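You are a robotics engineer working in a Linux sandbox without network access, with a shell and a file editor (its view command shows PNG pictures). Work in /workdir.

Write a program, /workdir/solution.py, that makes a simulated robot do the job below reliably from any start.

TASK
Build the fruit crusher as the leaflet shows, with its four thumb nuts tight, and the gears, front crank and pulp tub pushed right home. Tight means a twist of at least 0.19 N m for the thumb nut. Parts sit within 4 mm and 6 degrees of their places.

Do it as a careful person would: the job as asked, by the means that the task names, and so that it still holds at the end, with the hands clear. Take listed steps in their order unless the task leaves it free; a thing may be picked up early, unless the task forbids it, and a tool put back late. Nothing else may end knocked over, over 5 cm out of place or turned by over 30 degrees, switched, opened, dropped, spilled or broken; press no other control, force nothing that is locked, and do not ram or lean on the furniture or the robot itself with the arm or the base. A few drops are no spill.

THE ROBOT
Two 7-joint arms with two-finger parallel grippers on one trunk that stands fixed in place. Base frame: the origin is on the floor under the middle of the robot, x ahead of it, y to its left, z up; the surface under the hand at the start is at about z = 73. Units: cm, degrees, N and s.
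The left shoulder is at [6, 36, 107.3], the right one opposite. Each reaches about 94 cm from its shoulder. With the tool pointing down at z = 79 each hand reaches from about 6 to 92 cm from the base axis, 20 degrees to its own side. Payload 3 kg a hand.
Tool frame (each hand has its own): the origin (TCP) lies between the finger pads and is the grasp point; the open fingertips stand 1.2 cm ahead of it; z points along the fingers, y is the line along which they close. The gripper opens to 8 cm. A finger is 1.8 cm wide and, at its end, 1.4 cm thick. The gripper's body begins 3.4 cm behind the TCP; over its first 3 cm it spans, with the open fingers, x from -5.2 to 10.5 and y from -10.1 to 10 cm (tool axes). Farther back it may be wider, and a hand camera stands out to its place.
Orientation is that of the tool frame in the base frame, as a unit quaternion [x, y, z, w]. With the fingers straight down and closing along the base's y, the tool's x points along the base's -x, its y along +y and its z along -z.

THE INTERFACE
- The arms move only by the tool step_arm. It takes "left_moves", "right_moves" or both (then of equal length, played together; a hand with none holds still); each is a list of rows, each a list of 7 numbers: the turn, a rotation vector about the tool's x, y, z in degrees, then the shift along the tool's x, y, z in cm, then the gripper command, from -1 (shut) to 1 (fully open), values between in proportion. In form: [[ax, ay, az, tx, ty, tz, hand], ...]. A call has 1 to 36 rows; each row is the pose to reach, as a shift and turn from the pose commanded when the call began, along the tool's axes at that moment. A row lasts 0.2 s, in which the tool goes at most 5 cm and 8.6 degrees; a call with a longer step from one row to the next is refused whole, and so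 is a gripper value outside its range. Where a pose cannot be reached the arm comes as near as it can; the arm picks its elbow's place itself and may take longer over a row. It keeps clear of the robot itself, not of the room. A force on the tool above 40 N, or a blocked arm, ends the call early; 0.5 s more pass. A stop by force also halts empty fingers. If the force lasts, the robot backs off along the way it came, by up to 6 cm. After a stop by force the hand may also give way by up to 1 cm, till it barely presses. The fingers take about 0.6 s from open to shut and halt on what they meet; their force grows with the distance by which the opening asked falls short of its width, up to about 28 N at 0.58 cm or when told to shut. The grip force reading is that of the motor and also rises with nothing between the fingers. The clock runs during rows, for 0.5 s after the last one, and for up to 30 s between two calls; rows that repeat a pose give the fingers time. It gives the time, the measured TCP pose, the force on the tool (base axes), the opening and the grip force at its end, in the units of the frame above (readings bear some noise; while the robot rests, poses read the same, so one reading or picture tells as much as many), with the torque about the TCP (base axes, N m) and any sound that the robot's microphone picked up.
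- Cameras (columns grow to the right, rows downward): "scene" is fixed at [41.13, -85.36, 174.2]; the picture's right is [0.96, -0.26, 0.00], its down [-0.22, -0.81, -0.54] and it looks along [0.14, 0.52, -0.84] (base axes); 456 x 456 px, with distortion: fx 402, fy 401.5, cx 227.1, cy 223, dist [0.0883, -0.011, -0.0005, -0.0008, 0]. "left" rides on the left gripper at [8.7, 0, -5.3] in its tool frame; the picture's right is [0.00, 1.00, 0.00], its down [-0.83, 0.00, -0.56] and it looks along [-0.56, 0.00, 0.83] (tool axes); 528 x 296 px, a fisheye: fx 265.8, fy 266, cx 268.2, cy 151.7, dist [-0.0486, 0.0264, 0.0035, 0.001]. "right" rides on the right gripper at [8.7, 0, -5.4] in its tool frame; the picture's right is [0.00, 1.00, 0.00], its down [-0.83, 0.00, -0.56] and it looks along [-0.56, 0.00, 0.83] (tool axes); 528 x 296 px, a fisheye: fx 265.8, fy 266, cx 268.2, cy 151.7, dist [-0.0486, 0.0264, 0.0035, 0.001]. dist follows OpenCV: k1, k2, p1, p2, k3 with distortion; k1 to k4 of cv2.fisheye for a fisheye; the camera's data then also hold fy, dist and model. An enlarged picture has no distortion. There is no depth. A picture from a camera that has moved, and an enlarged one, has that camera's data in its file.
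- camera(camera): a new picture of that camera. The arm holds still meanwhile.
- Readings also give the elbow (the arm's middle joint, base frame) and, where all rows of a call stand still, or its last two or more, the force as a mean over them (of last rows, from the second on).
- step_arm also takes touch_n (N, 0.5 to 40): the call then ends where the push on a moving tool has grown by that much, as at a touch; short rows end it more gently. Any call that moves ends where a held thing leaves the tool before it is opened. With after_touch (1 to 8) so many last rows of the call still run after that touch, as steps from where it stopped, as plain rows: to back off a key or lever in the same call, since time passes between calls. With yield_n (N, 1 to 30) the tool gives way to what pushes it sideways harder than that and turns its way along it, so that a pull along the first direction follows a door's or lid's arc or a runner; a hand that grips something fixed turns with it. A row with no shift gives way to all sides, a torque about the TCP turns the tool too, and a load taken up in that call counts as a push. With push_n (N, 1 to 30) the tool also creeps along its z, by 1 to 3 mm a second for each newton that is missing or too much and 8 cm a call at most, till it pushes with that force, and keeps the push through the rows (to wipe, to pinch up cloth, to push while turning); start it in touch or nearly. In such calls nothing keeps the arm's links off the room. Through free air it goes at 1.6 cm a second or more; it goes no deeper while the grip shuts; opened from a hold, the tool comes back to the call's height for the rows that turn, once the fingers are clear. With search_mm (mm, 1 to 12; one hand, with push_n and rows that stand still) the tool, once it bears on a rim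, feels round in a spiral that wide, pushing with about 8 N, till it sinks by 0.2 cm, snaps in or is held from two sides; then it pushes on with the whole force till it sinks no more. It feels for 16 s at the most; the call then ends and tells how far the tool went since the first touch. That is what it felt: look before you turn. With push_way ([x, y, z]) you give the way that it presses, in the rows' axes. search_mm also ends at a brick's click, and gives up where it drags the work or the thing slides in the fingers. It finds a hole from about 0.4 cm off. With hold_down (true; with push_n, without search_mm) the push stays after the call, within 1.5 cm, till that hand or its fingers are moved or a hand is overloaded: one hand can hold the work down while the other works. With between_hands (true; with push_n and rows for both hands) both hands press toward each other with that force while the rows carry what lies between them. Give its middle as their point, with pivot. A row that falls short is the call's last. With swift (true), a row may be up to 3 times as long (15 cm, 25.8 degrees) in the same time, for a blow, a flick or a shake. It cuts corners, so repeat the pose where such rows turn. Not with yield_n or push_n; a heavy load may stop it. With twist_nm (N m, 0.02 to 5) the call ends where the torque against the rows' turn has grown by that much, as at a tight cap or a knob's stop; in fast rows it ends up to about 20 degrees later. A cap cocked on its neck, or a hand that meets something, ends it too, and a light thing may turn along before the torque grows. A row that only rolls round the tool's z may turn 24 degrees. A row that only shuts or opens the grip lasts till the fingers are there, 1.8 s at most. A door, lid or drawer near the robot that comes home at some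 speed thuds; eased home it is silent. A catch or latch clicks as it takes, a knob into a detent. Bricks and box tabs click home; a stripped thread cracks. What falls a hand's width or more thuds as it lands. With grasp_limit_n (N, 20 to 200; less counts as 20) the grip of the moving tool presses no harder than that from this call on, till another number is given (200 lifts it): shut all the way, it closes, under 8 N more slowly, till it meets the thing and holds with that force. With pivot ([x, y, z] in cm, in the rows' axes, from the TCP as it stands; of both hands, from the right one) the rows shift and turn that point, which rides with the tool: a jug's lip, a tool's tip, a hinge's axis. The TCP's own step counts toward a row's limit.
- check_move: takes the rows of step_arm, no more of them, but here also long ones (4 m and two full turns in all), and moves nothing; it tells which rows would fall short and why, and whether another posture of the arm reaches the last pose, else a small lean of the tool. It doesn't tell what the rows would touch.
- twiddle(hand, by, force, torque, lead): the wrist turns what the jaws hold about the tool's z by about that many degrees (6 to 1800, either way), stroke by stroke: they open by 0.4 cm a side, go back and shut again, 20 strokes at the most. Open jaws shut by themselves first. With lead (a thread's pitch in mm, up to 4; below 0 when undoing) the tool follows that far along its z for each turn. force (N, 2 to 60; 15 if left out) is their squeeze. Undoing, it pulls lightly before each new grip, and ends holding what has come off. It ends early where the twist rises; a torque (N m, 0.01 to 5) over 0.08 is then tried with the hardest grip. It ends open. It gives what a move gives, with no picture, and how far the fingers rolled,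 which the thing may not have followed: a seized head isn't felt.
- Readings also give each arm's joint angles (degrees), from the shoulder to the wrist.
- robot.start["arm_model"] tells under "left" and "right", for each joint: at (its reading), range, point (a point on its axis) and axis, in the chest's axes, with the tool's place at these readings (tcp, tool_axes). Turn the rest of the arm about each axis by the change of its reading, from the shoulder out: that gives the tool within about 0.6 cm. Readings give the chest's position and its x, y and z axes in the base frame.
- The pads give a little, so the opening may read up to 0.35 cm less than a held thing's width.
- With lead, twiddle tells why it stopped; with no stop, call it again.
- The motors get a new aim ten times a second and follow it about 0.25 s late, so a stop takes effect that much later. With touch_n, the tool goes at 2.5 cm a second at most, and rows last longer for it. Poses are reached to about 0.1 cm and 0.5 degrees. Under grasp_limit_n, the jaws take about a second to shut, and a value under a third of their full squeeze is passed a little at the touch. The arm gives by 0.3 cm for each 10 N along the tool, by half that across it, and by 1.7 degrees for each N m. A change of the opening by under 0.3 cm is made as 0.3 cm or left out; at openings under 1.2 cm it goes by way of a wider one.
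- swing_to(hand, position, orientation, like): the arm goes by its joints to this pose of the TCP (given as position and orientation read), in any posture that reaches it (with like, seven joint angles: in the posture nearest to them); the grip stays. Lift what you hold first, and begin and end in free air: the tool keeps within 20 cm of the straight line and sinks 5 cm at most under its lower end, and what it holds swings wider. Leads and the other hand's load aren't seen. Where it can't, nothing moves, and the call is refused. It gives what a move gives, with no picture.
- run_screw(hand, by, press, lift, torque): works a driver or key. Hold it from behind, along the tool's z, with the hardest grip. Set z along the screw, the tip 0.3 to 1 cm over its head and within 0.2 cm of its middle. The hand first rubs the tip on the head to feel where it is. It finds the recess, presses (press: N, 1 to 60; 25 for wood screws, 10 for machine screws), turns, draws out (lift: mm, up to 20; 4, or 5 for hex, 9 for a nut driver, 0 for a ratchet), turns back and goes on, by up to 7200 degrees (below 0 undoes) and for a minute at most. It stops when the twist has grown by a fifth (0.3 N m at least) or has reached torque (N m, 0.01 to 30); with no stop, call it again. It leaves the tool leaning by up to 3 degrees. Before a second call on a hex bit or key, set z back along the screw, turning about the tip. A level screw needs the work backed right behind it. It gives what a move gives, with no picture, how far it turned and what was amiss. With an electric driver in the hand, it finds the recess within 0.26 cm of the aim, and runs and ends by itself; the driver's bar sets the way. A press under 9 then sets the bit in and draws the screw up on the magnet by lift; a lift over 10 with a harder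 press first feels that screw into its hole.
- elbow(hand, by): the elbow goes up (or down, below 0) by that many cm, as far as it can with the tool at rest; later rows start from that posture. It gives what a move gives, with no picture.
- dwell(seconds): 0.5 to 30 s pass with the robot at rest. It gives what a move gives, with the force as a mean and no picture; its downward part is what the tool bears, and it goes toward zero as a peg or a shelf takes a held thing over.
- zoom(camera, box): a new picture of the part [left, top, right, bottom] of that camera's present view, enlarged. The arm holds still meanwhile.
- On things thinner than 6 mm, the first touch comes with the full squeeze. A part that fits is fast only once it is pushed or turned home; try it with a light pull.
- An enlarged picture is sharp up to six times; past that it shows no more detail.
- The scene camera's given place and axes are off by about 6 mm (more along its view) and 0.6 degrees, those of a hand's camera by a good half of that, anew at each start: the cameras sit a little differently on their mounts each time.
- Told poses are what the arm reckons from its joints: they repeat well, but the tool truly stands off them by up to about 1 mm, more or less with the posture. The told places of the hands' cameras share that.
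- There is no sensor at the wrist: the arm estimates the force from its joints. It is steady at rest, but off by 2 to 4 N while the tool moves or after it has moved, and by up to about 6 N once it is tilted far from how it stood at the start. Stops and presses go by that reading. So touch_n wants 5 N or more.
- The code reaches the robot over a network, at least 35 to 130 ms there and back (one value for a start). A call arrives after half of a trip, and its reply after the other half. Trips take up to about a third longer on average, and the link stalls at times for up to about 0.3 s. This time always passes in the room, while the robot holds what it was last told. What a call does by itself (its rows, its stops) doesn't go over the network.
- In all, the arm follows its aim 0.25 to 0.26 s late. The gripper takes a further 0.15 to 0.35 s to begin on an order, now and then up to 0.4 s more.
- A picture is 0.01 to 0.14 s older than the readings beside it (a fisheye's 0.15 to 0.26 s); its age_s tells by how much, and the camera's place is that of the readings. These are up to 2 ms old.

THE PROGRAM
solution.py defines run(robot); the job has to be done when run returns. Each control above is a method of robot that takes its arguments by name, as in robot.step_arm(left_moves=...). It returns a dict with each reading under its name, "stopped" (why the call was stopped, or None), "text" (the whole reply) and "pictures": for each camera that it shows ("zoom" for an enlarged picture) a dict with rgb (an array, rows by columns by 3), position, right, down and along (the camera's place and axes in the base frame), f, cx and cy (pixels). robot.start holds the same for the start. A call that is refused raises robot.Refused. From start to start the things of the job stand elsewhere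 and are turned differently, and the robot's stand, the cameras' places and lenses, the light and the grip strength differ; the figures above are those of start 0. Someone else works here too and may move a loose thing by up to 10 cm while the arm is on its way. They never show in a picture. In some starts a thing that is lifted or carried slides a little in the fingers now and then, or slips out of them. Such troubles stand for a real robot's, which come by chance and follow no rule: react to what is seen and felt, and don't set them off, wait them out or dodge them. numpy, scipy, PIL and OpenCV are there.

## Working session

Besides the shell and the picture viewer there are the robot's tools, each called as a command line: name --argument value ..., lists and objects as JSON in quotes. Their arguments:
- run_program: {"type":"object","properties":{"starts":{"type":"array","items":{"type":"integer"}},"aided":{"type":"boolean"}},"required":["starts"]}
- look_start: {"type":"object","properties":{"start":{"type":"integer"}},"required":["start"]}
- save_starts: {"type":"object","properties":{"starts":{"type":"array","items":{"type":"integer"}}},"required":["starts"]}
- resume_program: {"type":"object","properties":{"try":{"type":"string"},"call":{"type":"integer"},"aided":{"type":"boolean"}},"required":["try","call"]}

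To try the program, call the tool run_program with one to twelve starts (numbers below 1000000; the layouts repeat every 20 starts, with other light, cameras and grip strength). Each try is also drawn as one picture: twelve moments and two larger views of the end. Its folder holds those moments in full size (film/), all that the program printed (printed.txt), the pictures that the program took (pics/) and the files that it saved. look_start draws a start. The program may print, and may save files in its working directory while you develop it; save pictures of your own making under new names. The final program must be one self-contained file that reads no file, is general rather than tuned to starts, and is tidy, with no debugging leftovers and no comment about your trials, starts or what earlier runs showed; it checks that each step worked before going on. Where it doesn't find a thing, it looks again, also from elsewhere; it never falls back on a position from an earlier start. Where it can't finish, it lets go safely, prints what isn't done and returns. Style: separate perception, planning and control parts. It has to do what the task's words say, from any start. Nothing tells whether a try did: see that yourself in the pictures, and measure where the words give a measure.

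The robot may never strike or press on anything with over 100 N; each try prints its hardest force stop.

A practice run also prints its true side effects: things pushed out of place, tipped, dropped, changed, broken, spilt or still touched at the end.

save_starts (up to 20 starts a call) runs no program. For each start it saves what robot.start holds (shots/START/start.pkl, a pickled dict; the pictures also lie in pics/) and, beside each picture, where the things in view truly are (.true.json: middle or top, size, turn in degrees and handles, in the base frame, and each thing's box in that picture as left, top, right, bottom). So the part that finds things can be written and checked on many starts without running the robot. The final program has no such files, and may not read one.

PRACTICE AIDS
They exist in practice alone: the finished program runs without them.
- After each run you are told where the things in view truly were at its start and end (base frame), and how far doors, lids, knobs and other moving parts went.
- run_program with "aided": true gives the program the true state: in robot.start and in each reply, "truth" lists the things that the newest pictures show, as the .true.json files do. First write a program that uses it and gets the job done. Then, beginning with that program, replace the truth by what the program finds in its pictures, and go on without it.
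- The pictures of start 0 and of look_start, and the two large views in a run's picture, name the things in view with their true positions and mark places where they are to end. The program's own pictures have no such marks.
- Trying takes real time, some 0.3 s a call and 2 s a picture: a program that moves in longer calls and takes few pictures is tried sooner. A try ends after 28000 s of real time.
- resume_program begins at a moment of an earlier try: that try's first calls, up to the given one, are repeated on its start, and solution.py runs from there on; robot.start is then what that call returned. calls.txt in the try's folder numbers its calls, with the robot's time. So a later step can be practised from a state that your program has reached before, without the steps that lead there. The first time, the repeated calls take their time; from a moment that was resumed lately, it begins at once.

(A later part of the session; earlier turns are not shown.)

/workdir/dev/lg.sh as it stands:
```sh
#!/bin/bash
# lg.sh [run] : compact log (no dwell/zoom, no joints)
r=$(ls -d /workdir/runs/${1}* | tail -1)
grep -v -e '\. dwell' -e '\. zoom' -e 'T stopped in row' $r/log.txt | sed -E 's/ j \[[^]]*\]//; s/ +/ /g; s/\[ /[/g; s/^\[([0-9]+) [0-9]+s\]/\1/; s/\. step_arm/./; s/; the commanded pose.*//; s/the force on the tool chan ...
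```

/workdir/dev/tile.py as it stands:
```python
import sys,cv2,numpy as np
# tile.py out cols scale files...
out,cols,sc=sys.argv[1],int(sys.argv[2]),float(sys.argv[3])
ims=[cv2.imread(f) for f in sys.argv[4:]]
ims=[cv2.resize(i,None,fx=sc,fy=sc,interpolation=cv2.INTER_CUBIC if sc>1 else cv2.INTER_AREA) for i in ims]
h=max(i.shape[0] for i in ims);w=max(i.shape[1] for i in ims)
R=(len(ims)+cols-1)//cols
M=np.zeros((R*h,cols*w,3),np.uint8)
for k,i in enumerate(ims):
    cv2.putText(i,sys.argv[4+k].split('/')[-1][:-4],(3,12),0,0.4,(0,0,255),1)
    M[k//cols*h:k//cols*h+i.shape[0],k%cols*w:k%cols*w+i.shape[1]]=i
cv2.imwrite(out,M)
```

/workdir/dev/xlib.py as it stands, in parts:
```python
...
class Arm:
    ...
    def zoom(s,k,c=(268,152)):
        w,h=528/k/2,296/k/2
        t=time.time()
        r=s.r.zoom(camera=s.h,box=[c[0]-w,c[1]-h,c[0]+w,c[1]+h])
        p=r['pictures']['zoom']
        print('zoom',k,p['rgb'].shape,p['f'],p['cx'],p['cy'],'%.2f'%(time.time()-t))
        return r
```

run_program --starts '[141,143,145,146,148,150,154,155]' --aided true

```text
start 141: the program ran to its end; ended at 1868 s after 593 calls; force stops 0; side effects: none; picture: runs/030_start141/film.png
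truly, at the start (base frame, cm): bearing block middle [48.2, 6.5, 74.3], turned -52.0 degrees; bearing block middle [57.3, 5.5, 74.3], turned -2.0 degrees; bearing block middle [40.0, -7.6, 74.3], turned 64.0 degrees; bearing block middle [51.2, 17.3, 74.3], turned 144.0 degrees; fluted roller middle [60.7, -46.7, 76.6], turned -10.0 degrees; gear middle [46.7, -55.8, 77.1], turned -15.0 degrees; keeper bar middle [45.1, -28.9, 73.5], turned 107.0 degrees; fluted roller middle [68.9, -48.2, 76.6], turned 170.0 degrees; gear middle [45.3, -61.0, 77.1], turned -15.0 degrees; keeper bar middle [37.8, -43.9, 73.5], turned 178.0 degrees; crank middle [49.7, -46.1, 74.1], turned 8.0 degrees; hopper middle [68.3, 26.1, 76.9], turned -127.0 degrees; pulp tub middle [72.2, 4.6, 75.5], turned -98.0 degrees; thumb nut middle [48.6, 25.8, 74.6], turned 144.0 degrees; thumb nut middle [54.7, 26.5, 74.6], turned -101.0 degrees; thumb nut middle [42.5, 14.6, 74.6], turned 112.0 degrees
truly, at the end (base frame, cm): bearing block middle [57.4, -9.4, 84.2], turned -90.0 degrees; bearing block middle [62.5, -20.6, 84.2], turned -90.0 degrees; bearing block middle [57.4, -20.6, 84.2], turned 90.0 degrees; bearing block middle [62.5, -9.4, 84.2], turned 90.0 degrees; fluted roller middle [62.6, -16.6, 84.5], turned 0.0 degrees; gear middle [62.5, -22.6, 84.5], turned 0.0 degrees; keeper bar middle [60.0, -9.4, 86.0], turned 90.0 degrees; fluted roller middle [57.4, -16.6, 84.5], turned 180.0 degrees; gear middle [57.4, -22.6, 84.5], turned -180.0 degrees; keeper bar middle [60.1, -20.6, 86.0], turned 90.0 degrees; crank middle [57.4, -27.2, 81.1], turned -26.0 degrees; hopper middle [59.9, -15.1, 91.4], turned -90.0 degrees; pulp tub middle [58.4, -15.1, 77.1], turned -90.0 degrees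; thumb nut middle [68.5, -9.4, 88.1], turned 42.0 degrees; thumb nut middle [51.5, -9.4, 88.1], turned -125.0 degrees; thumb nut middle [68.5, -20.6, 88.1], turned 101.0 degrees
front gear: the part slipped out of the fingers
BUILT

start 143: the program ran to its end; ended at 2105 s after 619 calls; force stops 1, the hardest at 40 N; side effects: none; picture: runs/030_start143/film.png
truly, at the start (base frame, cm): bearing block middle [59.2, 22.9, 74.3], turned 67.0 degrees; bearing block middle [36.6, 13.3, 74.3], turned -50.0 degrees; bearing block middle [77.5, 17.6, 74.3], turned 11.0 degrees; bearing block middle [59.5, 2.5, 74.3], turned -143.0 degrees; fluted roller middle [56.1, -39.7, 76.6], turned 1.0 degrees; gear middle [42.6, -43.2, 77.1], turned -15.0 degrees; keeper bar middle [39.9, -4.4, 73.5], turned -17.0 degrees; fluted roller middle [64.5, -39.6, 76.6], turned -179.0 degrees; gear middle [41.2, -48.4, 77.1], turned -15.0 degrees; keeper bar middle [44.1, -24.0, 73.5], turned -108.0 degrees; crank middle [42.5, -33.9, 74.1], turned 8.0 degrees; hopper middle [75.2, 34.6, 76.9], turned 13.0 degrees; pulp tub middle [64.4, 10.9, 75.5], turned -87.0 degrees; thumb nut middle [52.2, 29.4, 74.6], turned 1.0 degrees; thumb nut middle [43.4, 26.7, 74.6], turned -14.0 degrees; thumb nut middle [48.2, 17.7, 74.6], turned -114.0 degrees
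truly, at the end (base frame, cm): bearing block middle [62.6, -4.4, 84.2], turned 90.0 degrees; bearing block middle [57.4, -4.4, 84.2], turned -90.0 degrees; bearing block middle [62.6, -15.6, 84.2], turned 90.0 degrees; bearing block middle [57.4, -15.6, 84.2], turned -90.0 degrees; fluted roller middle [57.4, -11.6, 84.5], turned 180.0 degrees; gear middle [62.5, -17.6, 84.5], turned 0.0 degrees; keeper bar middle [60.0, -4.4, 86.0], turned -90.0 degrees; fluted roller middle [62.5, -11.6, 84.5], turned 0.0 degrees; gear middle [57.4, -17.6, 84.5], turned -180.0 degrees; keeper bar middle [60.0, -15.6, 86.0], turned -90.0 degrees; crank middle [57.5, -22.2, 81.0], turned 1.0 degrees; hopper middle [60.0, -9.9, 91.4], turned 90.0 degrees; pulp tub middle [58.4, -10.2, 77.1], turned -90.0 degrees; thumb nut middle [68.5, -4.4, 88.1], turned -18.0 degrees; thumb nut middle [51.5, -4.4, 88.1], turned -35.0 degrees; thumb nut middle [68.5, -15.6, 88.1], turned 125.0 degrees
rear right thumb nut: the nut is not tight on its bar
pulp tub: the tub is not right home
BUILT

start 145: the program ran to its end; ended at 2136 s after 744 calls; force stops 1, the hardest at 40 N; side effects: none; picture: runs/030_start145/film.png
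truly, at the start (base frame, cm): bearing block middle [56.1, 17.1, 74.3], turned -124.0 degrees; bearing block middle [46.8, 22.7, 74.3], turned 125.0 degrees; bearing block middle [40.3, -16.4, 74.3], turned 150.0 degrees; bearing block middle [43.2, 7.4, 74.3], turned 9.0 degrees; fluted roller middle [55.4, -51.7, 76.6], turned 13.0 degrees; gear middle [37.0, -51.0, 77.1], turned -6.0 degrees; keeper bar middle [34.3, -16.2, 73.5], turned -6.0 degrees; fluted roller middle [63.5, -49.9, 76.6], turned -167.0 degrees; gear middle [36.5, -56.4, 77.1], turned -6.0 degrees; keeper bar middle [50.4, -30.6, 73.5], turned -96.0 degrees; crank middle [41.1, -40.8, 74.1], turned 10.0 degrees; hopper middle [63.4, 33.3, 76.9], turned -79.0 degrees; pulp tub middle [61.3, 2.4, 75.5], turned -91.0 degrees; thumb nut middle [43.5, 15.8, 74.6], turned -78.0 degrees; thumb nut middle [39.7, 21.2, 74.6], turned 17.0 degrees; thumb nut middle [38.6, 15.3, 74.6], turned -92.0 degrees
truly, at the end (base frame, cm): bearing block middle [52.4, -9.4, 84.2], turned -90.0 degrees; bearing block middle [57.6, -9.4, 84.2], turned 90.0 degrees; bearing block middle [52.4, -20.6, 84.2], turned 90.0 degrees; bearing block middle [57.6, -20.6, 84.2], turned 90.0 degrees; fluted roller middle [52.4, -16.6, 84.5], turned 180.0 degrees; keeper bar middle [55.0, -9.4, 86.0], turned -90.0 degrees; fluted roller middle [57.6, -16.6, 84.5], turned 0.0 degrees; keeper bar middle [55.1, -20.6, 86.0], turned 90.0 degrees; crank middle [52.3, -27.2, 81.0], turned 174.0 degrees; hopper middle [55.0, -15.0, 91.4], turned -90.0 degrees; pulp tub middle [48.5, -15.0, 77.1], turned -89.0 degrees; thumb nut middle [46.5, -9.4, 88.1], turned -85.0 degrees; thumb nut middle [63.5, -9.4, 88.1], turned 1.0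 degrees; thumb nut middle [63.5, -20.6, 88.1], turned -93.0 degrees; thumb nut middle [46.5, -20.6, 88.1], turned -134.0 degrees
front left bearing block: the block is not where it was
solution.py:494: RuntimeWarning: overflow encountered in multiply
  maps.append(np.minimum(4 * distances + 0.5, 255).astype(np.uint8))
rear right bearing block: the block is not where it was
pulp tub: the tub is not on the frame
pulp tub: no tub can be brought to its place
pulp tub: no tub can be brought to its place
pulp tub: no tub can be brought to its place
pulp tub: no tub can be brought to its place
pulp tub: no tub can be brought to its place
GAVE UP at 18 pulp tub

start 146: the program ran to its end; ended at 1782 s after 559 calls; force stops 0; side effects: none; picture: runs/030_start146/film.png
truly, at the start (base frame, cm): bearing block middle [58.7, 13.2, 74.3], turned 118.0 degrees; bearing block middle [56.9, -0.2, 74.3], turned -1.0 degrees; bearing block middle [54.2, 6.5, 74.3], turned 158.0 degrees; bearing block middle [52.6, 35.0, 74.3], turned -97.0 degrees; fluted roller middle [63.3, -45.4, 76.6], turned 2.0 degrees; gear middle [52.7, -53.3, 77.1], turned 5.0 degrees; keeper bar middle [42.1, -19.0, 73.5], turned 2.0 degrees; fluted roller middle [71.7, -45.1, 76.6], turned -178.0 degrees; gear middle [53.2, -58.7, 77.1], turned 5.0 degrees; keeper bar middle [47.4, -16.3, 73.5], turned -4.0 degrees; crank middle [50.6, -33.7, 74.1], turned 9.0 degrees; hopper middle [78.9, 26.2, 76.9], turned -167.0 degrees; pulp tub middle [73.3, 6.9, 75.5], turned -176.0 degrees; thumb nut middle [59.4, 20.5, 74.6], turned 10.0 degrees; thumb nut middle [46.7, 23.4, 74.6], turned -65.0 degrees; thumb nut middle [48.8, 11.0, 74.6], turned -63.0 degrees
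truly, at the end (base frame, cm): bearing block middle [62.4, -9.4, 84.2], turned 90.0 degrees; bearing block middle [67.6, -20.6, 84.2], turned -90.0 degrees; bearing block middle [62.4, -20.6, 84.2], turned 90.0 degrees; bearing block middle [67.6, -9.4, 84.2], turned -90.0 degrees; fluted roller middle [62.4, -16.6, 84.5], turned 0.0 degrees; gear middle [67.6, -22.6, 84.5], turned 0.0 degrees; keeper bar middle [65.0, -9.3, 86.0], turned 90.0 degrees; fluted roller middle [67.6, -16.6, 84.5], turned 0.0 degrees; gear middle [62.4, -22.6, 84.5], turned 0.0 degrees; keeper bar middle [65.0, -20.6, 86.0], turned -90.0 degrees; crank middle [66.7, -30.6, 74.1], turned 150.0 degrees; hopper middle [78.9, 26.2, 76.9], turned -167.0 degrees; pulp tub middle [73.3, 6.9, 75.5], turned -176.0 degrees; thumb nut middle [56.5, -9.4, 88.1], turned 6.0 degrees; thumb nut middle [73.5, -9.4, 88.1], turned -68.0 degrees; thumb nut middle [73.5, -20.6, 88.1], turned -76.0 degrees
rear right bearing block: the part slipped out of the fingers
front right bearing block: the block is not where it was
crank: the part slipped out of the fingers
crank: no crank can be brought to its place
crank: no crank can be brought to its place
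crank: no crank can be brought to its place
crank: no crank can be brought to its place
crank: no crank can be brought to its place
GAVE UP at 15 crank

start 148: the program ran to its end; ended at 1908 s after 631 calls; force stops 0; side effects: none; picture: runs/030_start148/film.png
truly, at the start (base frame, cm): bearing block middle [49.1, 37.2, 74.3], turned 121.0 degrees; bearing block middle [45.7, 22.5, 74.3], turned -132.0 degrees; bearing block middle [30.6, 1.1, 74.3], turned -174.0 degrees; bearing block middle [42.4, 11.4, 74.3], turned 41.0 degrees; fluted roller middle [52.5, -40.1, 76.6], turned -9.0 degrees; gear middle [39.6, -43.6, 77.1], turned -1.0 degrees; keeper bar middle [35.2, -2.8, 73.5], turned -5.0 degrees; fluted roller middle [60.7, -41.4, 76.6], turned 171.0 degrees; gear middle [39.4, -49.0, 77.1], turned -1.0 degrees; keeper bar middle [39.5, -5.0, 73.5], turned 0.0 degrees; crank middle [50.3, -23.2, 74.1], turned 20.0 degrees; hopper middle [72.9, 34.3, 76.9], turned -160.0 degrees; pulp tub middle [58.8, 14.7, 75.5], turned 108.0 degrees; thumb nut middle [34.1, 34.0, 74.6], turned -86.0 degrees; thumb nut middle [32.5, 28.1, 74.6], turned -77.0 degrees; thumb nut middle [43.9, 29.4, 74.6], turned -90.0 degrees
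truly, at the end (base frame, cm): bearing block middle [57.6, 0.6, 84.2], turned 90.0 degrees; bearing block middle [52.4, 0.6, 84.2], turned -90.0 degrees; bearing block middle [52.4, -10.6, 84.2], turned -90.0 degrees; bearing block middle [57.6, -10.6, 84.2], turned 90.0 degrees; fluted roller middle [57.6, -6.6, 84.5], turned 0.0 degrees; gear middle [57.6, -12.6, 84.5], turned 0.0 degrees; keeper bar middle [55.0, 0.6, 86.0], turned -89.0 degrees; fluted roller middle [52.3, -6.6, 84.5], turned 180.0 degrees; gear middle [52.3, -12.6, 84.5], turned 180.0 degrees; keeper bar middle [55.0, -10.7, 86.0], turned 90.0 degrees; crank middle [52.2, -17.2, 81.0], turned 174.0 degrees; hopper middle [54.9, -5.0, 91.4], turned -90.0 degrees; pulp tub middle [53.4, -5.0, 77.1], turned -90.0 degrees; thumb nut middle [63.5, 0.6, 88.1], turned -94.0 degrees; thumb nut middle [63.5, -10.6, 88.1], turned -86.0 degrees; thumb nut middle [46.5, 0.6, 88.1], turned -108.0 degrees
crank: something is in the hand's way
crank: the crank is not where it was
BUILT

start 150: the program ran to its end; ended at 1955 s after 601 calls; force stops 0; side effects: none; picture: runs/030_start150/film.png
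truly, at the start (base frame, cm): bearing block middle [45.8, 46.9, 74.3], turned 55.0 degrees; bearing block middle [51.2, 28.9, 74.3], turned 49.0 degrees; bearing block middle [44.4, 31.7, 74.3], turned -9.0 degrees; bearing block middle [38.2, 11.0, 74.3], turned 81.0 degrees; fluted roller middle [52.5, -34.7, 76.6], turned 8.0 degrees; gear middle [37.3, -40.6, 77.1], turned -2.0 degrees; keeper bar middle [34.4, -11.6, 73.5], turned -1.0 degrees; fluted roller middle [60.8, -33.5, 76.6], turned -172.0 degrees; gear middle [37.2, -46.0, 77.1], turned -2.0 degrees; keeper bar middle [40.5, -7.8, 73.5], turned -166.0 degrees; crank middle [40.4, -28.6, 74.1], turned -17.0 degrees; hopper middle [67.7, 35.2, 76.9], turned -120.0 degrees; pulp tub middle [53.5, 17.6, 75.5], turned -96.0 degrees; thumb nut middle [32.7, 37.2, 74.6], turned -94.0 degrees; thumb nut middle [38.4, 29.0, 74.6], turned -21.0 degrees; thumb nut middle [41.4, 23.8, 74.6], turned -146.0 degrees
truly, at the end (base frame, cm): bearing block middle [57.6, 0.6, 84.2], turned 90.0 degrees; bearing block middle [57.6, -10.6, 84.2], turned 90.0 degrees; bearing block middle [52.4, 0.6, 84.2], turned -90.0 degrees; bearing block middle [52.4, -10.6, 84.2], turned 90.0 degrees; fluted roller middle [52.4, -6.6, 84.5], turned 180.0 degrees; gear middle [57.5, -12.6, 84.5], turned 0.0 degrees; keeper bar middle [55.0, 0.5, 86.0], turned 90.0 degrees; fluted roller middle [57.5, -6.6, 84.5], turned 0.0 degrees; gear middle [52.4, -12.6, 84.5], turned 180.0 degrees; keeper bar middle [55.0, -10.5, 86.0], turned 90.0 degrees; crank middle [52.4, -17.2, 81.0], turned -7.0 degrees; hopper middle [55.0, -5.0, 91.4], turned -90.0 degrees; pulp tub middle [53.4, -4.9, 77.1], turned -90.0 degrees; thumb nut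 middle [46.5, -10.6, 88.1], turned -26.0 degrees; thumb nut middle [63.5, 0.6, 88.1], turned -45.0 degrees; thumb nut middle [46.5, 0.6, 88.1], turned -165.0 degrees
front right thumb nut: the nut is not tight on its bar
BUILT

start 154: the program ran to its end; ended at 1974 s after 648 calls; force stops 0; side effects: none; picture: runs/030_start154/film.png
truly, at the start (base frame, cm): bearing block middle [43.3, 20.0, 74.3], turned 70.0 degrees; bearing block middle [47.5, 2.9, 74.3], turned 53.0 degrees; bearing block middle [42.4, 30.1, 74.3], turned 8.0 degrees; bearing block middle [49.4, 9.8, 74.3], turned -59.0 degrees; fluted roller middle [57.1, -40.2, 76.6], turned 7.0 degrees; gear middle [39.0, -48.4, 77.1], turned 7.0 degrees; keeper bar middle [35.5, -5.8, 73.5], turned -2.0 degrees; fluted roller middle [65.4, -39.2, 76.6], turned -173.0 degrees; gear middle [39.6, -53.8, 77.1], turned 7.0 degrees; keeper bar middle [40.2, -6.9, 73.5], turned 6.0 degrees; crank middle [37.9, -33.0, 74.1], turned -11.0 degrees; hopper middle [67.1, 32.2, 76.9], turned 170.0 degrees; pulp tub middle [59.1, 13.4, 75.5], turned -176.0 degrees; thumb nut middle [41.7, 35.6, 74.6], turned -84.0 degrees; thumb nut middle [43.7, 14.3, 74.6], turned -89.0 degrees; thumb nut middle [35.6, 15.9, 74.6], turned -100.0 degrees
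truly, at the end (base frame, cm): bearing block middle [52.4, -4.4, 84.2], turned 90.0 degrees; bearing block middle [52.4, -15.6, 84.2], turned 90.0 degrees; bearing block middle [57.6, -4.4, 84.2], turned 90.0 degrees; bearing block middle [57.6, -15.6, 84.2], turned -90.0 degrees; fluted roller middle [52.4, -11.6, 84.5], turned 180.0 degrees; gear middle [57.6, -17.6, 84.5], turned 0.0 degrees; keeper bar middle [55.0, -4.4, 86.0], turned -90.0 degrees; fluted roller middle [57.6, -11.6, 84.5], turned 0.0 degrees; gear middle [52.3, -17.6, 84.5], turned 180.0 degrees; keeper bar middle [55.0, -15.7, 86.0], turned 90.0 degrees; crank middle [52.2, -22.3, 81.1], turned -163.0 degrees; hopper middle [55.0, -10.1, 91.4], turned 90.0 degrees; pulp tub middle [53.4, -10.1, 77.1], turned -90.0 degrees; thumb nut middle [63.5, -4.4, 88.1], turned 10.0 degrees; thumb nut middle [46.5, -15.6, 88.1], turned -101.0 degrees; thumb nut middle [46.5, -4.4, 88.1], turned -128.0 degrees
finding the parts: the frame is nowhere to be seen
BUILT

start 155: the program ran to its end; ended at 2037 s after 613 calls; force stops 0; side effects: none; picture: runs/030_start155/film.png
truly, at the start (base frame, cm): bearing block middle [53.4, 28.0, 74.3], turned -130.0 degrees; bearing block middle [48.9, 13.9, 74.3], turned -127.0 degrees; bearing block middle [48.0, -5.4, 74.3], turned 23.0 degrees; bearing block middle [40.0, 25.6, 74.3], turned 113.0 degrees; fluted roller middle [58.6, -51.8, 76.6], turned -13.0 degrees; gear middle [47.2, -55.2, 77.1], turned -20.0 degrees; keeper bar middle [39.2, -19.8, 73.5], turned 9.0 degrees; fluted roller middle [66.7, -53.7, 76.6], turned 167.0 degrees; gear middle [45.3, -60.3, 77.1], turned -20.0 degrees; keeper bar middle [57.0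, -32.9, 73.5], turned -82.0 degrees; crank middle [45.0, -43.0, 74.1], turned -3.0 degrees; hopper middle [69.8, 20.7, 76.9], turned -154.0 degrees; pulp tub middle [65.0, -0.2, 75.5], turned -63.0 degrees; thumb nut middle [52.8, 21.6, 74.6], turned -87.0 degrees; thumb nut middle [51.4, 2.2, 74.6], turned -70.0 degrees; thumb nut middle [39.7, 9.1, 74.6], turned -29.0 degrees
truly, at the end (base frame, cm): bearing block middle [62.6, -14.4, 84.2], turned -90.0 degrees; bearing block middle [62.6, -25.6, 84.2], turned -90.0 degrees; bearing block middle [57.4, -25.6, 84.2], turned 90.0 degrees; bearing block middle [57.4, -14.4, 84.2], turned 90.0 degrees; fluted roller middle [62.6, -21.6, 84.5], turned 0.0 degrees; gear middle [62.7, -27.6, 84.5], turned 0.0 degrees; keeper bar middle [60.1, -14.4, 86.0], turned 90.0 degrees; fluted roller middle [57.4, -21.6, 84.5], turned 180.0 degrees; gear middle [57.3, -27.6, 84.5], turned 180.0 degrees; keeper bar middle [60.1, -25.5, 86.0], turned 90.0 degrees; crank middle [57.2, -32.2, 81.0], turned -178.0 degrees; hopper middle [60.0, -20.0, 91.4], turned -90.0 degrees; pulp tub middle [58.4, -20.1, 77.1], turned -90.0 degrees; thumb nut middle [68.5, -14.4, 88.1], turned -93.0 degrees; thumb nut middle [68.5, -25.6, 88.1], turned -81.0 degrees; thumb nut middle [51.5, -14.4, 88.1], turned -56.0 degrees
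front left thumb nut: the nut is not tight on its bar
BUILT
```

```bash
cd /workdir; for s in 143 145; do echo "== $s"; dev/lg.sh 030_start$s 200 | awk '/===== 18/{f=1} f' | grep -v 'T stops' | head -48; done
```

```text
== 143
576 ===== 18 pulp tub
576 action Move left tub [64.39 10.94 75.47] -1.107 direct
577 . l 17 [-1.26 -0.68 -92.69 20.53 -9.65 18.58 -0.1 ] p [57.6 10.59 84.3 ] F [-0.1 -0.3 1.7] w 3.59 g 0.0 
579 locate tub [-0. -0.02 0.02 -0.27 0.06 0.05] 0.819
580 . l 4 [0.17 0.24 -0.22 0.13 0. 3.41 -0.1 ] p [57.43 10.53 80.92] F [-0.2 0.3 2.2] w 3.59 g 0.1 
581 . l 11 [-0.04 -0.23 0.24 -0.08 0.07 4.01 -0.1 ] {'touch_n': 10} p [57.57 10.65 76.93] F [0.4 1.3 0.7] w 3.59 g 0.0 
582 . l 1 [0. 0. 0. 0. 0. 0. -1.] p [57.57 10.65 76.93] F [0.2 1.6 0.9] w 2.4 g 26.1 
583 . l 7 [0. 0. 0. -0.03 -0. -5. -1. ] p [57.54 10.63 81.89] F [0.9 0.5 -1. ] w 2.4 g 26.0 
585 load tub [-0.01 -0. 0.04 -0.02 0.01 -0.07] 0.763
586 . l 16 [-0.06 0.18 1.39 12.43 -12.81 -20.05 -1. ] p [45.56 -2.74 101.82] F [1.4 1.1 -1. ] w 2.4 g 26.5 
587 . l 15 [0.18 -0.09 1.19 11.68 -7.11 21.26 -1. ] p [34.15 -10.05 80.5 ] F [0.6 0.7 0.6] w 2.4 g 25.9 
589 load tub [-0.29 0.01 0.11 -0.24 2.03 -0.17] 0.683
589 frame [-0. 0. 0. 0. 0. 0.] 0.0
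589 line up [-0.45 -0. -1.39 0.06 -1.77 -0.25]
590 . l 4 [-0.06 -1.77 0.26 0.46 0.01 1.39 -1. ] {'touch_n': 10} p [33.69 -10.05 79.14] F [0.9 -0.3 0.6] w 2.4 g 26.3 
592 load tub [-0.27 -0.01 0.09 0.34 1.96 0.73] 0.685
592 frame [-0. 0. 0. 0. 0. 0.] 0.0
592 line up [0.02 0.02 -0.04 0.17 -0.11 1.22]
593 . l 4 [-0.21 -0.1 -1.21 -0.82 0.02 0.07 -1. ] {'touch_n': 9} p [34.52 -10.06 79.1 ] F [-1. -1.6 0.5] w 2.4 g 26.3 
593 slide [0.01 0.03 0.01 0.04 -0.13 0.27] 
594 . l 9 [0.05 0.13 0.27 -0.85 0. 0.02 -1. ] {'touch_n': 9} p [35.31 -10.04 79.12] F [-0.8 -0.7 0.2] w 2.4 g 26.3 
594 slide [-0.05 0.05 0.03 0.04 -0.13 0.27] 
595 . l 30 [0.05 0.13 0.27 -7.3 -0.13 0.28 -1. ] {'touch_n': 9} p [42.68 -10.09 79.09] F [0.2 0.2 -1.5] w 2.4 g 26.2 
595 slide [0.06 -0.09 -0.01 0.05 -0.01 -0.3 ] 
596 . l 3 [0.04 0.01 -0.3 0.07 0.05 0.43 -1. ] {'touch_n': 9} p [42.61 -10.02 78.66] F [0. -0.8 0.2] w 2.4 g 26.3 
596 slide [-0.01 -0.02 0.01 0.05 -0.01 -0.3 ] 
597 . l 1 [0. 0. 0. 0. 0. 0. -0.2] p [42.61 -10.03 78.67] F [-0.3 -0.6 0.8] w 3.19 g 0.0 
598 . l 8 [0. 0. 0. 0. 0. -7.5 -0.2] p [42.36 -10.03 86.15] F [0.4 -1.5 -2.3] w 3.19 g 0.1 
599 . l 7 [0.49 -28.02 0.32 2.39 -0. 2.03 -1. ] p [40.07 -10.08 84.08] F [1. 0.1 0.6] w 0.0 g 20.7 
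600 . l 13 [0.03 -0.07 0.43 2.54 0.06 4.35 -1. ] {'touch_n': 10} p [39.97 -10.02 79. ] F [0.4 1.1 1. ] w 0.0 g 20.1 
601 . l 31 [-0.09 -0.07 -0.02 -7.88 -0.02 4.49 -1. ] {'touch_n': 8} p [42.83 -10.03 79.23] F [-0.5 0.1 -0.3] w 0.0 g 0.1 stopped in row 11 (left hand): the force on the tool passed its limit at 40 N (
602 . l 36 [-0.2 -0.07 0.01 -7.11 0. 4.31 -1. ] {'touch_n': 30} p [48.02 -10.15 79.14] F [-2.3 0.5 2.9] w 0.0 g 0.1 stopped in row 29 (left hand): TOUCH
602 shoved 1.323 [-2.3 0.5 2.9] True
603 . l 2 [0. 0. 0. 0.7 -0. -0.39 -1. ] p [47.3 -10.06 79.05] F [0.9 -0.4 0.7] w 0.0 g 0.3 
604 . l 8 [0. 0. 0. -0. -0. -7.5 -1. ] p [43.55 -10.05 85.58] F [1.1 -0.6 0.1] w 0.0 g 0.0 
606 frame [0.01 0.02 -0.09 0.04 -0.11 -0.04] 0.64
606 inspect tub [-0.87 -0.15 1.7 -0.13 -0.25 -0.23] 0.73
606 SETBACK pulp tub the tub is not right home
608 . l 6 [-0.21 -0.07 0.07 -2.67 0.05 3.43 -1. ] p [47.54 -10.02 83.93] F [0.6 0.6 0.2] w 0.0 g 0.1 
609 . elbow l 0 {'by': 30} p [47.56 -9.99 83.93] F [-0.5 -0.3 0.3] w 0.0 g 0.1 
609 T left hand out of reach, approached as far as the arm can: row 1 | stops so far: 1, the hardest at 40 N
610 . l 13 [0.29 -0.07 0.17 2.46 -0.04 4.32 -1. ] {'touch_n': 10} p [47.63 -10.09 78.99] F [0.4 -1.4 1.3] w 0.0 g 0.0 
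611 . l 5 [0.09 -0.07 -0.13 -1.22 0.07 0.75 -1. ] {'touch_n': 8} p [48.89 -10.05 78.89] F [-4.8 0.5 0.5] w 0.0 g 0.0 
612 . l 26 [-0.24 0.18 -0.04 -2. 0.04 1.09 -1. ] {'touch_n': 30} p [49.14 -10.1 78.85] F [-4.7 0.6 -0.5] w 0.0 g 0.0 stopped in row 18 (left hand): TOUCH
612 shoved 0.222 [-4.7 0.6 -0.5] True
613 . l 2 [0. 0. 0. 0.69 -0.01 -0.4 -1. ] p [48.52 -10.1 78.98] F [-0.8 -0.3 0.1] w 0.0 g 0.1 
614 . l 8 [0. 0. 0. 0. 0. -7.5 -1. ] p [44.71 -10.09 85.5 ] F [-0.2 0.7 -0.9] w 0.0 g 0.1 
616 frame [0.01 0.03 -0.05 0.01 -0. -0.03] 0.671
== 145
614 ===== 18 pulp tub
614 action Move left tub [61.34 2.39 75.51] 1.454 DETOUR
615 . l 17 [0.51 -0.52 91.51 21.43 14.72 17.47 -0.62] p [62.42 6.45 85.01] F [-0.9 -0.2 -0.6] w 1.48 g 0.0 
617 locate tub [-0.04 -0.08 -0.04 -0.32 0.13 0.05] 0.848
618 . l 4 [-0.2 -0.01 -0.13 -0.02 -0.06 3.53 -0.62] p [62.41 6.47 81.51] F [-1.5 -1.6 0.5] w 1.48 g 0.2 
619 . l 11 [-0.2 -0.01 -0.13 -0.01 0. 4.02 -0.62] {'touch_n': 10} p [62.41 6.46 77.49] F [-0.1 0.1 0.2] w 1.48 g 0.1 
620 . l 1 [0. 0. 0. 0. 0. 0. -1.] p [62.4 6.48 77.46] F [-0.3 -0.2 -0.6] w 0.28 g 39.6 
621 . l 7 [0. -0. -0. 0.03 0.05 -5. -1. ] p [62.48 6.48 82.45] F [-0.3 0.4 -2.7] w 0.28 g 40.0 
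623 load tub [-0.03 0.02 0. 0.46 -0.37 -0.09] 0.895
624 . l 8 [-0.06 0.66 -1.17 -0.49 -2.69 1.86 -1. ] p [62.02 9.16 80.62] F [-1.5 0.1 -1.9] w 0.24 g 39.7 
625 . l 8 [0.05 -0.26 0.09 -0.02 -0.04 3.07 -1. ] {'touch_n': 10} p [62.01 9.16 77.55] F [-0.3 -1.2 -1. ] w 0.24 g 40.2 
626 . l 1 [0. 0. 0. 0. 0. 0. -0.72] p [62.03 9.19 77.57] F [-1.7 -0.7 0.2] w 1.04 g 0.1 
627 . l 8 [0. 0. 0. 0. 0. -7.5 -0.72] p [61.97 9.23 85.03] F [-1. -0.1 -1.4] w 1.04 g 0.0 
629 locate tub [-0.01 -0.04 -0.02 -0.28 0.02 0.11] 0.882
629 action Move left tub [60.99 4.97 75.5 ] -0.362 direct
630 . l 14 [2.17 -0.35 -90.04 -4.68 2.58 0.29 -0.1 ] p [57.27 6.61 84.72] F [0.7 0.6 -0.7] w 3.56 g 0.1 
631 . l 14 [-0.4 -1.73 -90.1 -1.62 -3.16 0.35 -0.1 ] p [54.1 5.04 84.38] F [-0.9 0.1 -1.1] w 3.56 g 0.1 
633 locate tub [0.01 0.05 0.01 0.28 -0.14 0.01] 0.739
634 . l 4 [-0.12 -0.24 -0.12 0.01 -0.04 3.47 -0.1 ] p [54.08 4.95 80.92] F [-0.5 -0.2 -0.2] w 3.56 g 0.1 
635 . l 11 [-0.12 0.45 -0.12 0.02 0.05 4. -0.1 ] {'touch_n': 10} p [54.13 4.97 76.95] F [-0.5 0. 1. ] w 3.56 g 0.1 
636 . l 1 [0. 0. 0. 0. 0. 0. -1.] p [54.17 5.03 76.94] F [0.2 -0.7 0.7] w 2.4 g 40.4 
637 . l 7 [0. 0. 0. 0.03 0.01 -5. -1. ] p [54.14 5.01 81.97] F [0.1 0.7 -3.2] w 2.4 g 40.2 
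639 load tub [-0.04 0.02 0.04 0.16 -0.84 -0.07] 0.75
640 . l 16 [0.05 0.26 0.21 11.88 -12.19 -19.95 -1. ] p [42.33 -7.35 101.87] F [1.7 2.8 -2.6] w 2.4 g 39.8 
641 . l 16 [-0.09 0.5 0.39 13.27 -7.65 21.39 -1. ] p [28.96 -14.97 80.63] F [-1. 1.1 0. ] w 2.4 g 40.1 
643 load tub [-0.29 0.02 0.09 0.02 0.61 -0.14] 0.68
643 frame [-0. 0. -0. 0. 0. 0.] 0.0
643 line up [-0.22 -0.06 -1.51 0.16 -1.53 0.34]
644 . l 4 [-0.17 -1.53 -0.34 0.2 -0.06 1.51 -1. ] {'touch_n': 10} p [28.8 -15. 79.12] F [-0.2 -0.4 -0.2] w 2.4 g 40.3 
646 load tub [-0.27 0.01 0.08 0.16 0.93 -0.03] 0.719
646 frame [-0. 0. -0. 0. 0. 0.] 0.0
646 line up [-0.03 -0.02 -0.06 -0.15 -0.24 -0.12]
647 . l 4 [0.15 -0.24 0.11 -0.77 -0.02 0.07 -1. ] {'touch_n': 9} p [29.48 -15.07 79. ] F [-3.3 0.5 -0.6] w 2.4 g 40.1 
647 slide [-0.08 -0.01 -0.11 0.15 0.24 0.12] 
648 . l 10 [0.15 -0.24 0.11 -0.91 0.04 -0.06 -1. ] {'touch_n': 9} p [30.39 -15.01 79.13] F [-2. -0.7 -2.2] w 2.4 g 39.7 
648 slide [0. 0.01 0.07 -0.31 -0.1 0.11] 
649 . l 30 [-0.3 0.1 0.12 -7.25 -0.03 0.19 -1. ] {'touch_n': 9} p [37.68 -15.03 79.04] F [-1.3 0.6 -0.9] w 2.4 g 39.7 
649 slide [0.06 0. 0.02 0.15 -0.33 0. ] 
650 . l 3 [0.15 0.33 -0. 0.05 0. 0.41 -1. ] {'touch_n': 9} p [37.66 -15.04 78.59] F [0.5 0.6 -1.3] w 2.4 g 40.0 
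650 slide [-0. -0.01 -0.07 -0.19 0.24 0.11] 
651 . l 1 [0. 0. 0. 0. 0. 0. -0.2] p [37.62 -15.05 78.68] F [0.6 -0.2 -1.1] w 3.2 g 0.0 
652 . l 8 [0. 0. 0. 0. 0. -7.5 -0.2] p [37.56 -15.09 86.18] F [-0.2 0.4 -3.4] w 3.2 g 0.0 
653 . l 7 [-0.24 -29.32 -0.32 2.51 0.06 2.14 -1. ] p [34.99 -15. 83.96] F [-0.4 0.8 0.2] w 0.0 g 31.0 
654 . l 13 [0.37 -0.1 -0.23 2.39 -0.05 4.33 -1. ] {'touch_n': 10} p [35.14 -14.98 79.06] F [-0.4 0.2 -1.1] w 0.0 g 31.1 
655 . l 30 [0.1 0.26 0.08 -7.69 -0.05 4.54 -1. ] {'touch_n': 8} p [37.84 -15.02 79.19] F [-1.8 0.4 3. ] w 0.0 g 30.7 stopped in row 11 (left hand): TOUCH
656 . l 36 [0.1 0.38 0.08 -7.1 -0.01 4.36 -1. ] {'touch_n': 30} p [38.53 -15.17 79.26] F [-0.7 2.5 -0.6] w 0.0 g 0.0 stopped in row 5 (left hand): the force on the tool passed its limit at 40 N (the r
656 shoved 5.842 [-0.7 2.5 -0.6] True
657 . l 2 [0. 0. 0. 0.69 0. -0.4 -1. ] p [37.73 -15.19 79.24] F [1.7 1.4 -1.9] w 0.0 g 0.0 
```

View /workdir/runs/030_start141/film.png

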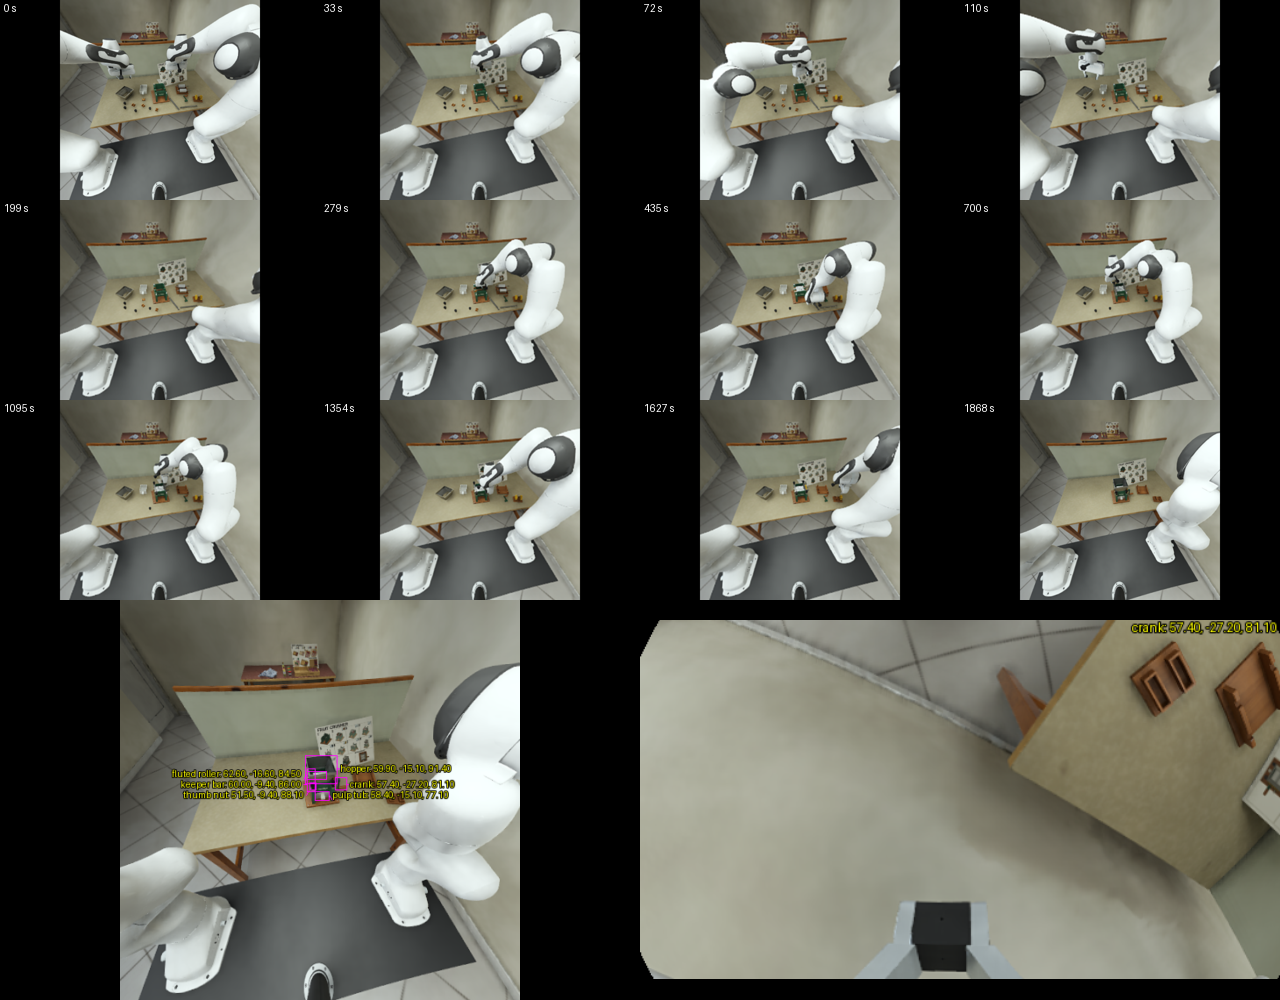

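```bash
cd /workdir && for s in 141 148 150 154 155; do echo "== $s"; dev/lg.sh 030_start$s 170 | awk '/===== 18/{f=1} f' | grep -B3 -A6 shoved | grep -E "touch_n|shoved|inspect" | sed -E 's/^([0-9]+) \. (l|r) [0-9]+ \[[^]]*\]/\1/'; done; grep -E '^\[(655|656) ' runs/030_start145/log.txt | cut -c1-600; grep -E '^\[(601|602) ' runs/030_start143/log.txt | cut -c1-600; ls runs/030_start145/o06[5-9]*; python3 dev/tile.py /tmp/a.png 3 0.8 runs/030_start145/o0646.jpg runs/030_start143/o0606.jpg runs/030_start143/o0616.jpg
```

```text
== 141
586 {'touch_n': 30} p [49.24 -15.24 78.71] F [-2.2 2.8 -0.5] w 0.0 g 22.8 stopped in row 21 (left hand): TOUCH
586 shoved 0.079 [-2.2 2.8 -0.5] True
== 148
622 {'touch_n': 10} p [35.04 -5.03 79.02] F [-1.1 -1. 0.7] w 0.0 g 32.4 
623 {'touch_n': 8} p [43.88 -5.14 78.98] F [-4.3 -1.2 0.7] w 0.0 g 31.5 
624 {'touch_n': 30} p [44.16 -5.18 78.81] F [-6.7 0.3 1.5] w 0.0 g 32.8 stopped in row 19 (left hand): TOUCH
624 shoved 0.136 [-6.7 0.3 1.5] True
628 inspect tub [0.18 0.01 1.63 0.06 -0.07 -0.06] 0.655
== 150
592 {'touch_n': 10} p [35.09 -4.96 78.96] F [-0.7 -2.7 -0.3] w 0.0 g 32.6 
593 {'touch_n': 8} p [43.87 -5.03 78.93] F [-5.4 -3. -1.4] w 0.0 g 32.3 
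594 {'touch_n': 30} p [44.2 -5.02 78.74] F [-4.1 -2.5 -1.1] w 0.0 g 32.6 stopped in row 17 (left hand): TOUCH
594 shoved 0.143 [-4.1 -2.5 -1.1] True
598 inspect tub [0.2 0.1 1.64 0.02 -0.11 0.01] 0.657
== 154
639 {'touch_n': 10} p [35.04 -10.04 79.03] F [-0.7 0.1 2.8] w 0.0 g 30.1 
640 {'touch_n': 8} p [43.89 -10.05 78.99] F [-5.8 0. 0.5] w 0.0 g 30.7 
641 {'touch_n': 30} p [44.25 -10.05 78.68] F [-4. 0.8 0.4] w 0.0 g 30.0 stopped in row 19 (left hand): TOUCH
641 shoved 0.095 [-4. 0.8 0.4] True
645 inspect tub [0.3 -0.06 1.66 0.06 -0.08 -0.1 ] 0.73
== 155
604 {'touch_n': 10} p [40.06 -20.07 79. ] F [-1.6 -0.6 1.9] w 0.0 g 23.2 
605 {'touch_n': 8} p [49.01 -20.05 79.03] F [-2.4 -2.5 0. ] w 0.0 g 23.0 
606 {'touch_n': 30} p [49.24 -20.21 78.66] F [-1.5 -1. 1.8] w 0.0 g 23.8 stopped in row 19 (left hand): TOUCH
606 shoved 0.117 [-1.5 -1. 1.8] True
610 inspect tub [0.15 -0.14 1.63 -0.04 -0.03 -0.1 ] 0.679
[655 1771s]   . step_arm l 30 [ 0.1   0.26  0.08 -7.69 -0.05  4.54 -1.  ] {'touch_n': 8} p [ 37.84 -15.02  79.19] F [-1.8  0.4  3. ] M [-0.08  0.06 -0.05] w 0.0 g 30.7 j [ 74  35 -15 119 -56  23 114] stopped in row 11 (left hand): the force on the tool changed by as much as was asked; the commanded pose now lies on the row's line, as far along as the tool got
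[655 1771s]     T stopped in row 11 (left hand): the force on the tool changed by as much as was asked; the commanded pose now lies on the row's line, as far along as the tool got
[656 1773s]   . step_arm l 36 [ 0.1   0.38  0.08 -7.1  -0.01  4.36 -1.  ] {'touch_n': 30} p [ 38.53 -15.17  79.26] F [-0.7  2.5 -0.6] M [-0.34  0.07 -0.21] w 0.0 g 0.0 j [ 73  35 -15 118 -55  22 113] stopped in row 5 (left hand): the force on the tool passed its limit at 40 N (the readings are from after the stop); the commanded pose is now the measured one
[656 1773s]     T stops so far: 1, the hardest at 40 N | stopped in row 5 (left hand): the force on the tool passed its limit at 40 N (the readings are from after the stop); the commanded pose is now the measured one
[656 1773s] shoved 5.842 [-0.7  2.5 -0.6] True
[601 1824s]   . step_arm l 31 [-0.09 -0.07 -0.02 -7.88 -0.02  4.49 -1.  ] {'touch_n': 8} p [ 42.83 -10.03  79.23] F [-0.5  0.1 -0.3] M [0.02 0.14 0.11] w 0.0 g 0.1 j [ 86  38 -34 125 -40   9 100] stopped in row 11 (left hand): the force on the tool passed its limit at 40 N (the readings are from after the stop); the commanded pose is now the measured one
[601 1824s]     T stops so far: 1, the hardest at 40 N | stopped in row 11 (left hand): the force on the tool passed its limit at 40 N (the readings are from after the stop); the commanded pose is now the measured one
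[602 1829s]   . step_arm l 36 [-0.2  -0.07  0.01 -7.11  0.    4.31 -1.  ] {'touch_n': 30} p [ 48.02 -10.15  79.14] F [-2.3  0.5  2.9] M [-0.12  0.24  0.11] w 0.0 g 0.1 j [ 76  40 -29 119 -37  10  92] stopped in row 29 (left hand): the force on the tool changed by as much as was asked; the commanded pose now lies on the row's line, as far along as the tool got
[602 1829s]     T stops so far: 1, the hardest at 40 N | stopped in row 29 (left hand): the force on the tool changed by as much as was asked; the commanded pose now lies on the row's line, as far along as the tool got
[602 1829s] shoved 1.323 [-2.3  0.5  2.9] True
runs/030_start145/o0660.jpg
runs/030_start145/o0663.jpg
runs/030_start145/o0666.jpg
```

View /tmp/a.png

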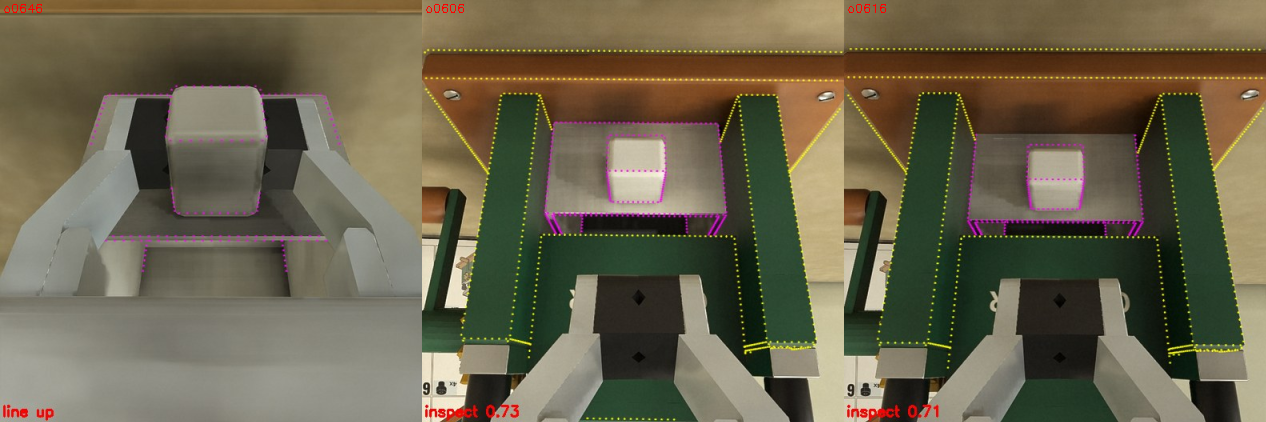

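```bash
cd /workdir && cat > solution.py <<'E'
import numpy as np
def run(robot):
    def rep(tag, r):
        p=robot.camera(camera='left')
        t=[t for t in p['truth'] if 'tub' in t['name']] if isinstance(p['truth'],list) else p['truth']
        print(tag, r['left_position'], r['left_force'], r['left_moment'], (r['stopped'] or '')[:70], [{k:v for k,v in x.items() if k in ('centre','yaw','tilt','foot_top_z')} for x in t])
    rep('start', robot.dwell(seconds=0.5))
    robot.zoom(camera='left', box=[150,140,390,156])
    for k in range(12):
        r=robot.step_arm(left_moves=[[0,0,0,-0.087*(j+1),0,0.05*(j+1),-1] for j in range(2)], touch_n=15)
        rep(k, r)
    robot.zoom(camera='left', box=[150,140,390,156])
E
```

```text
(no output)
```

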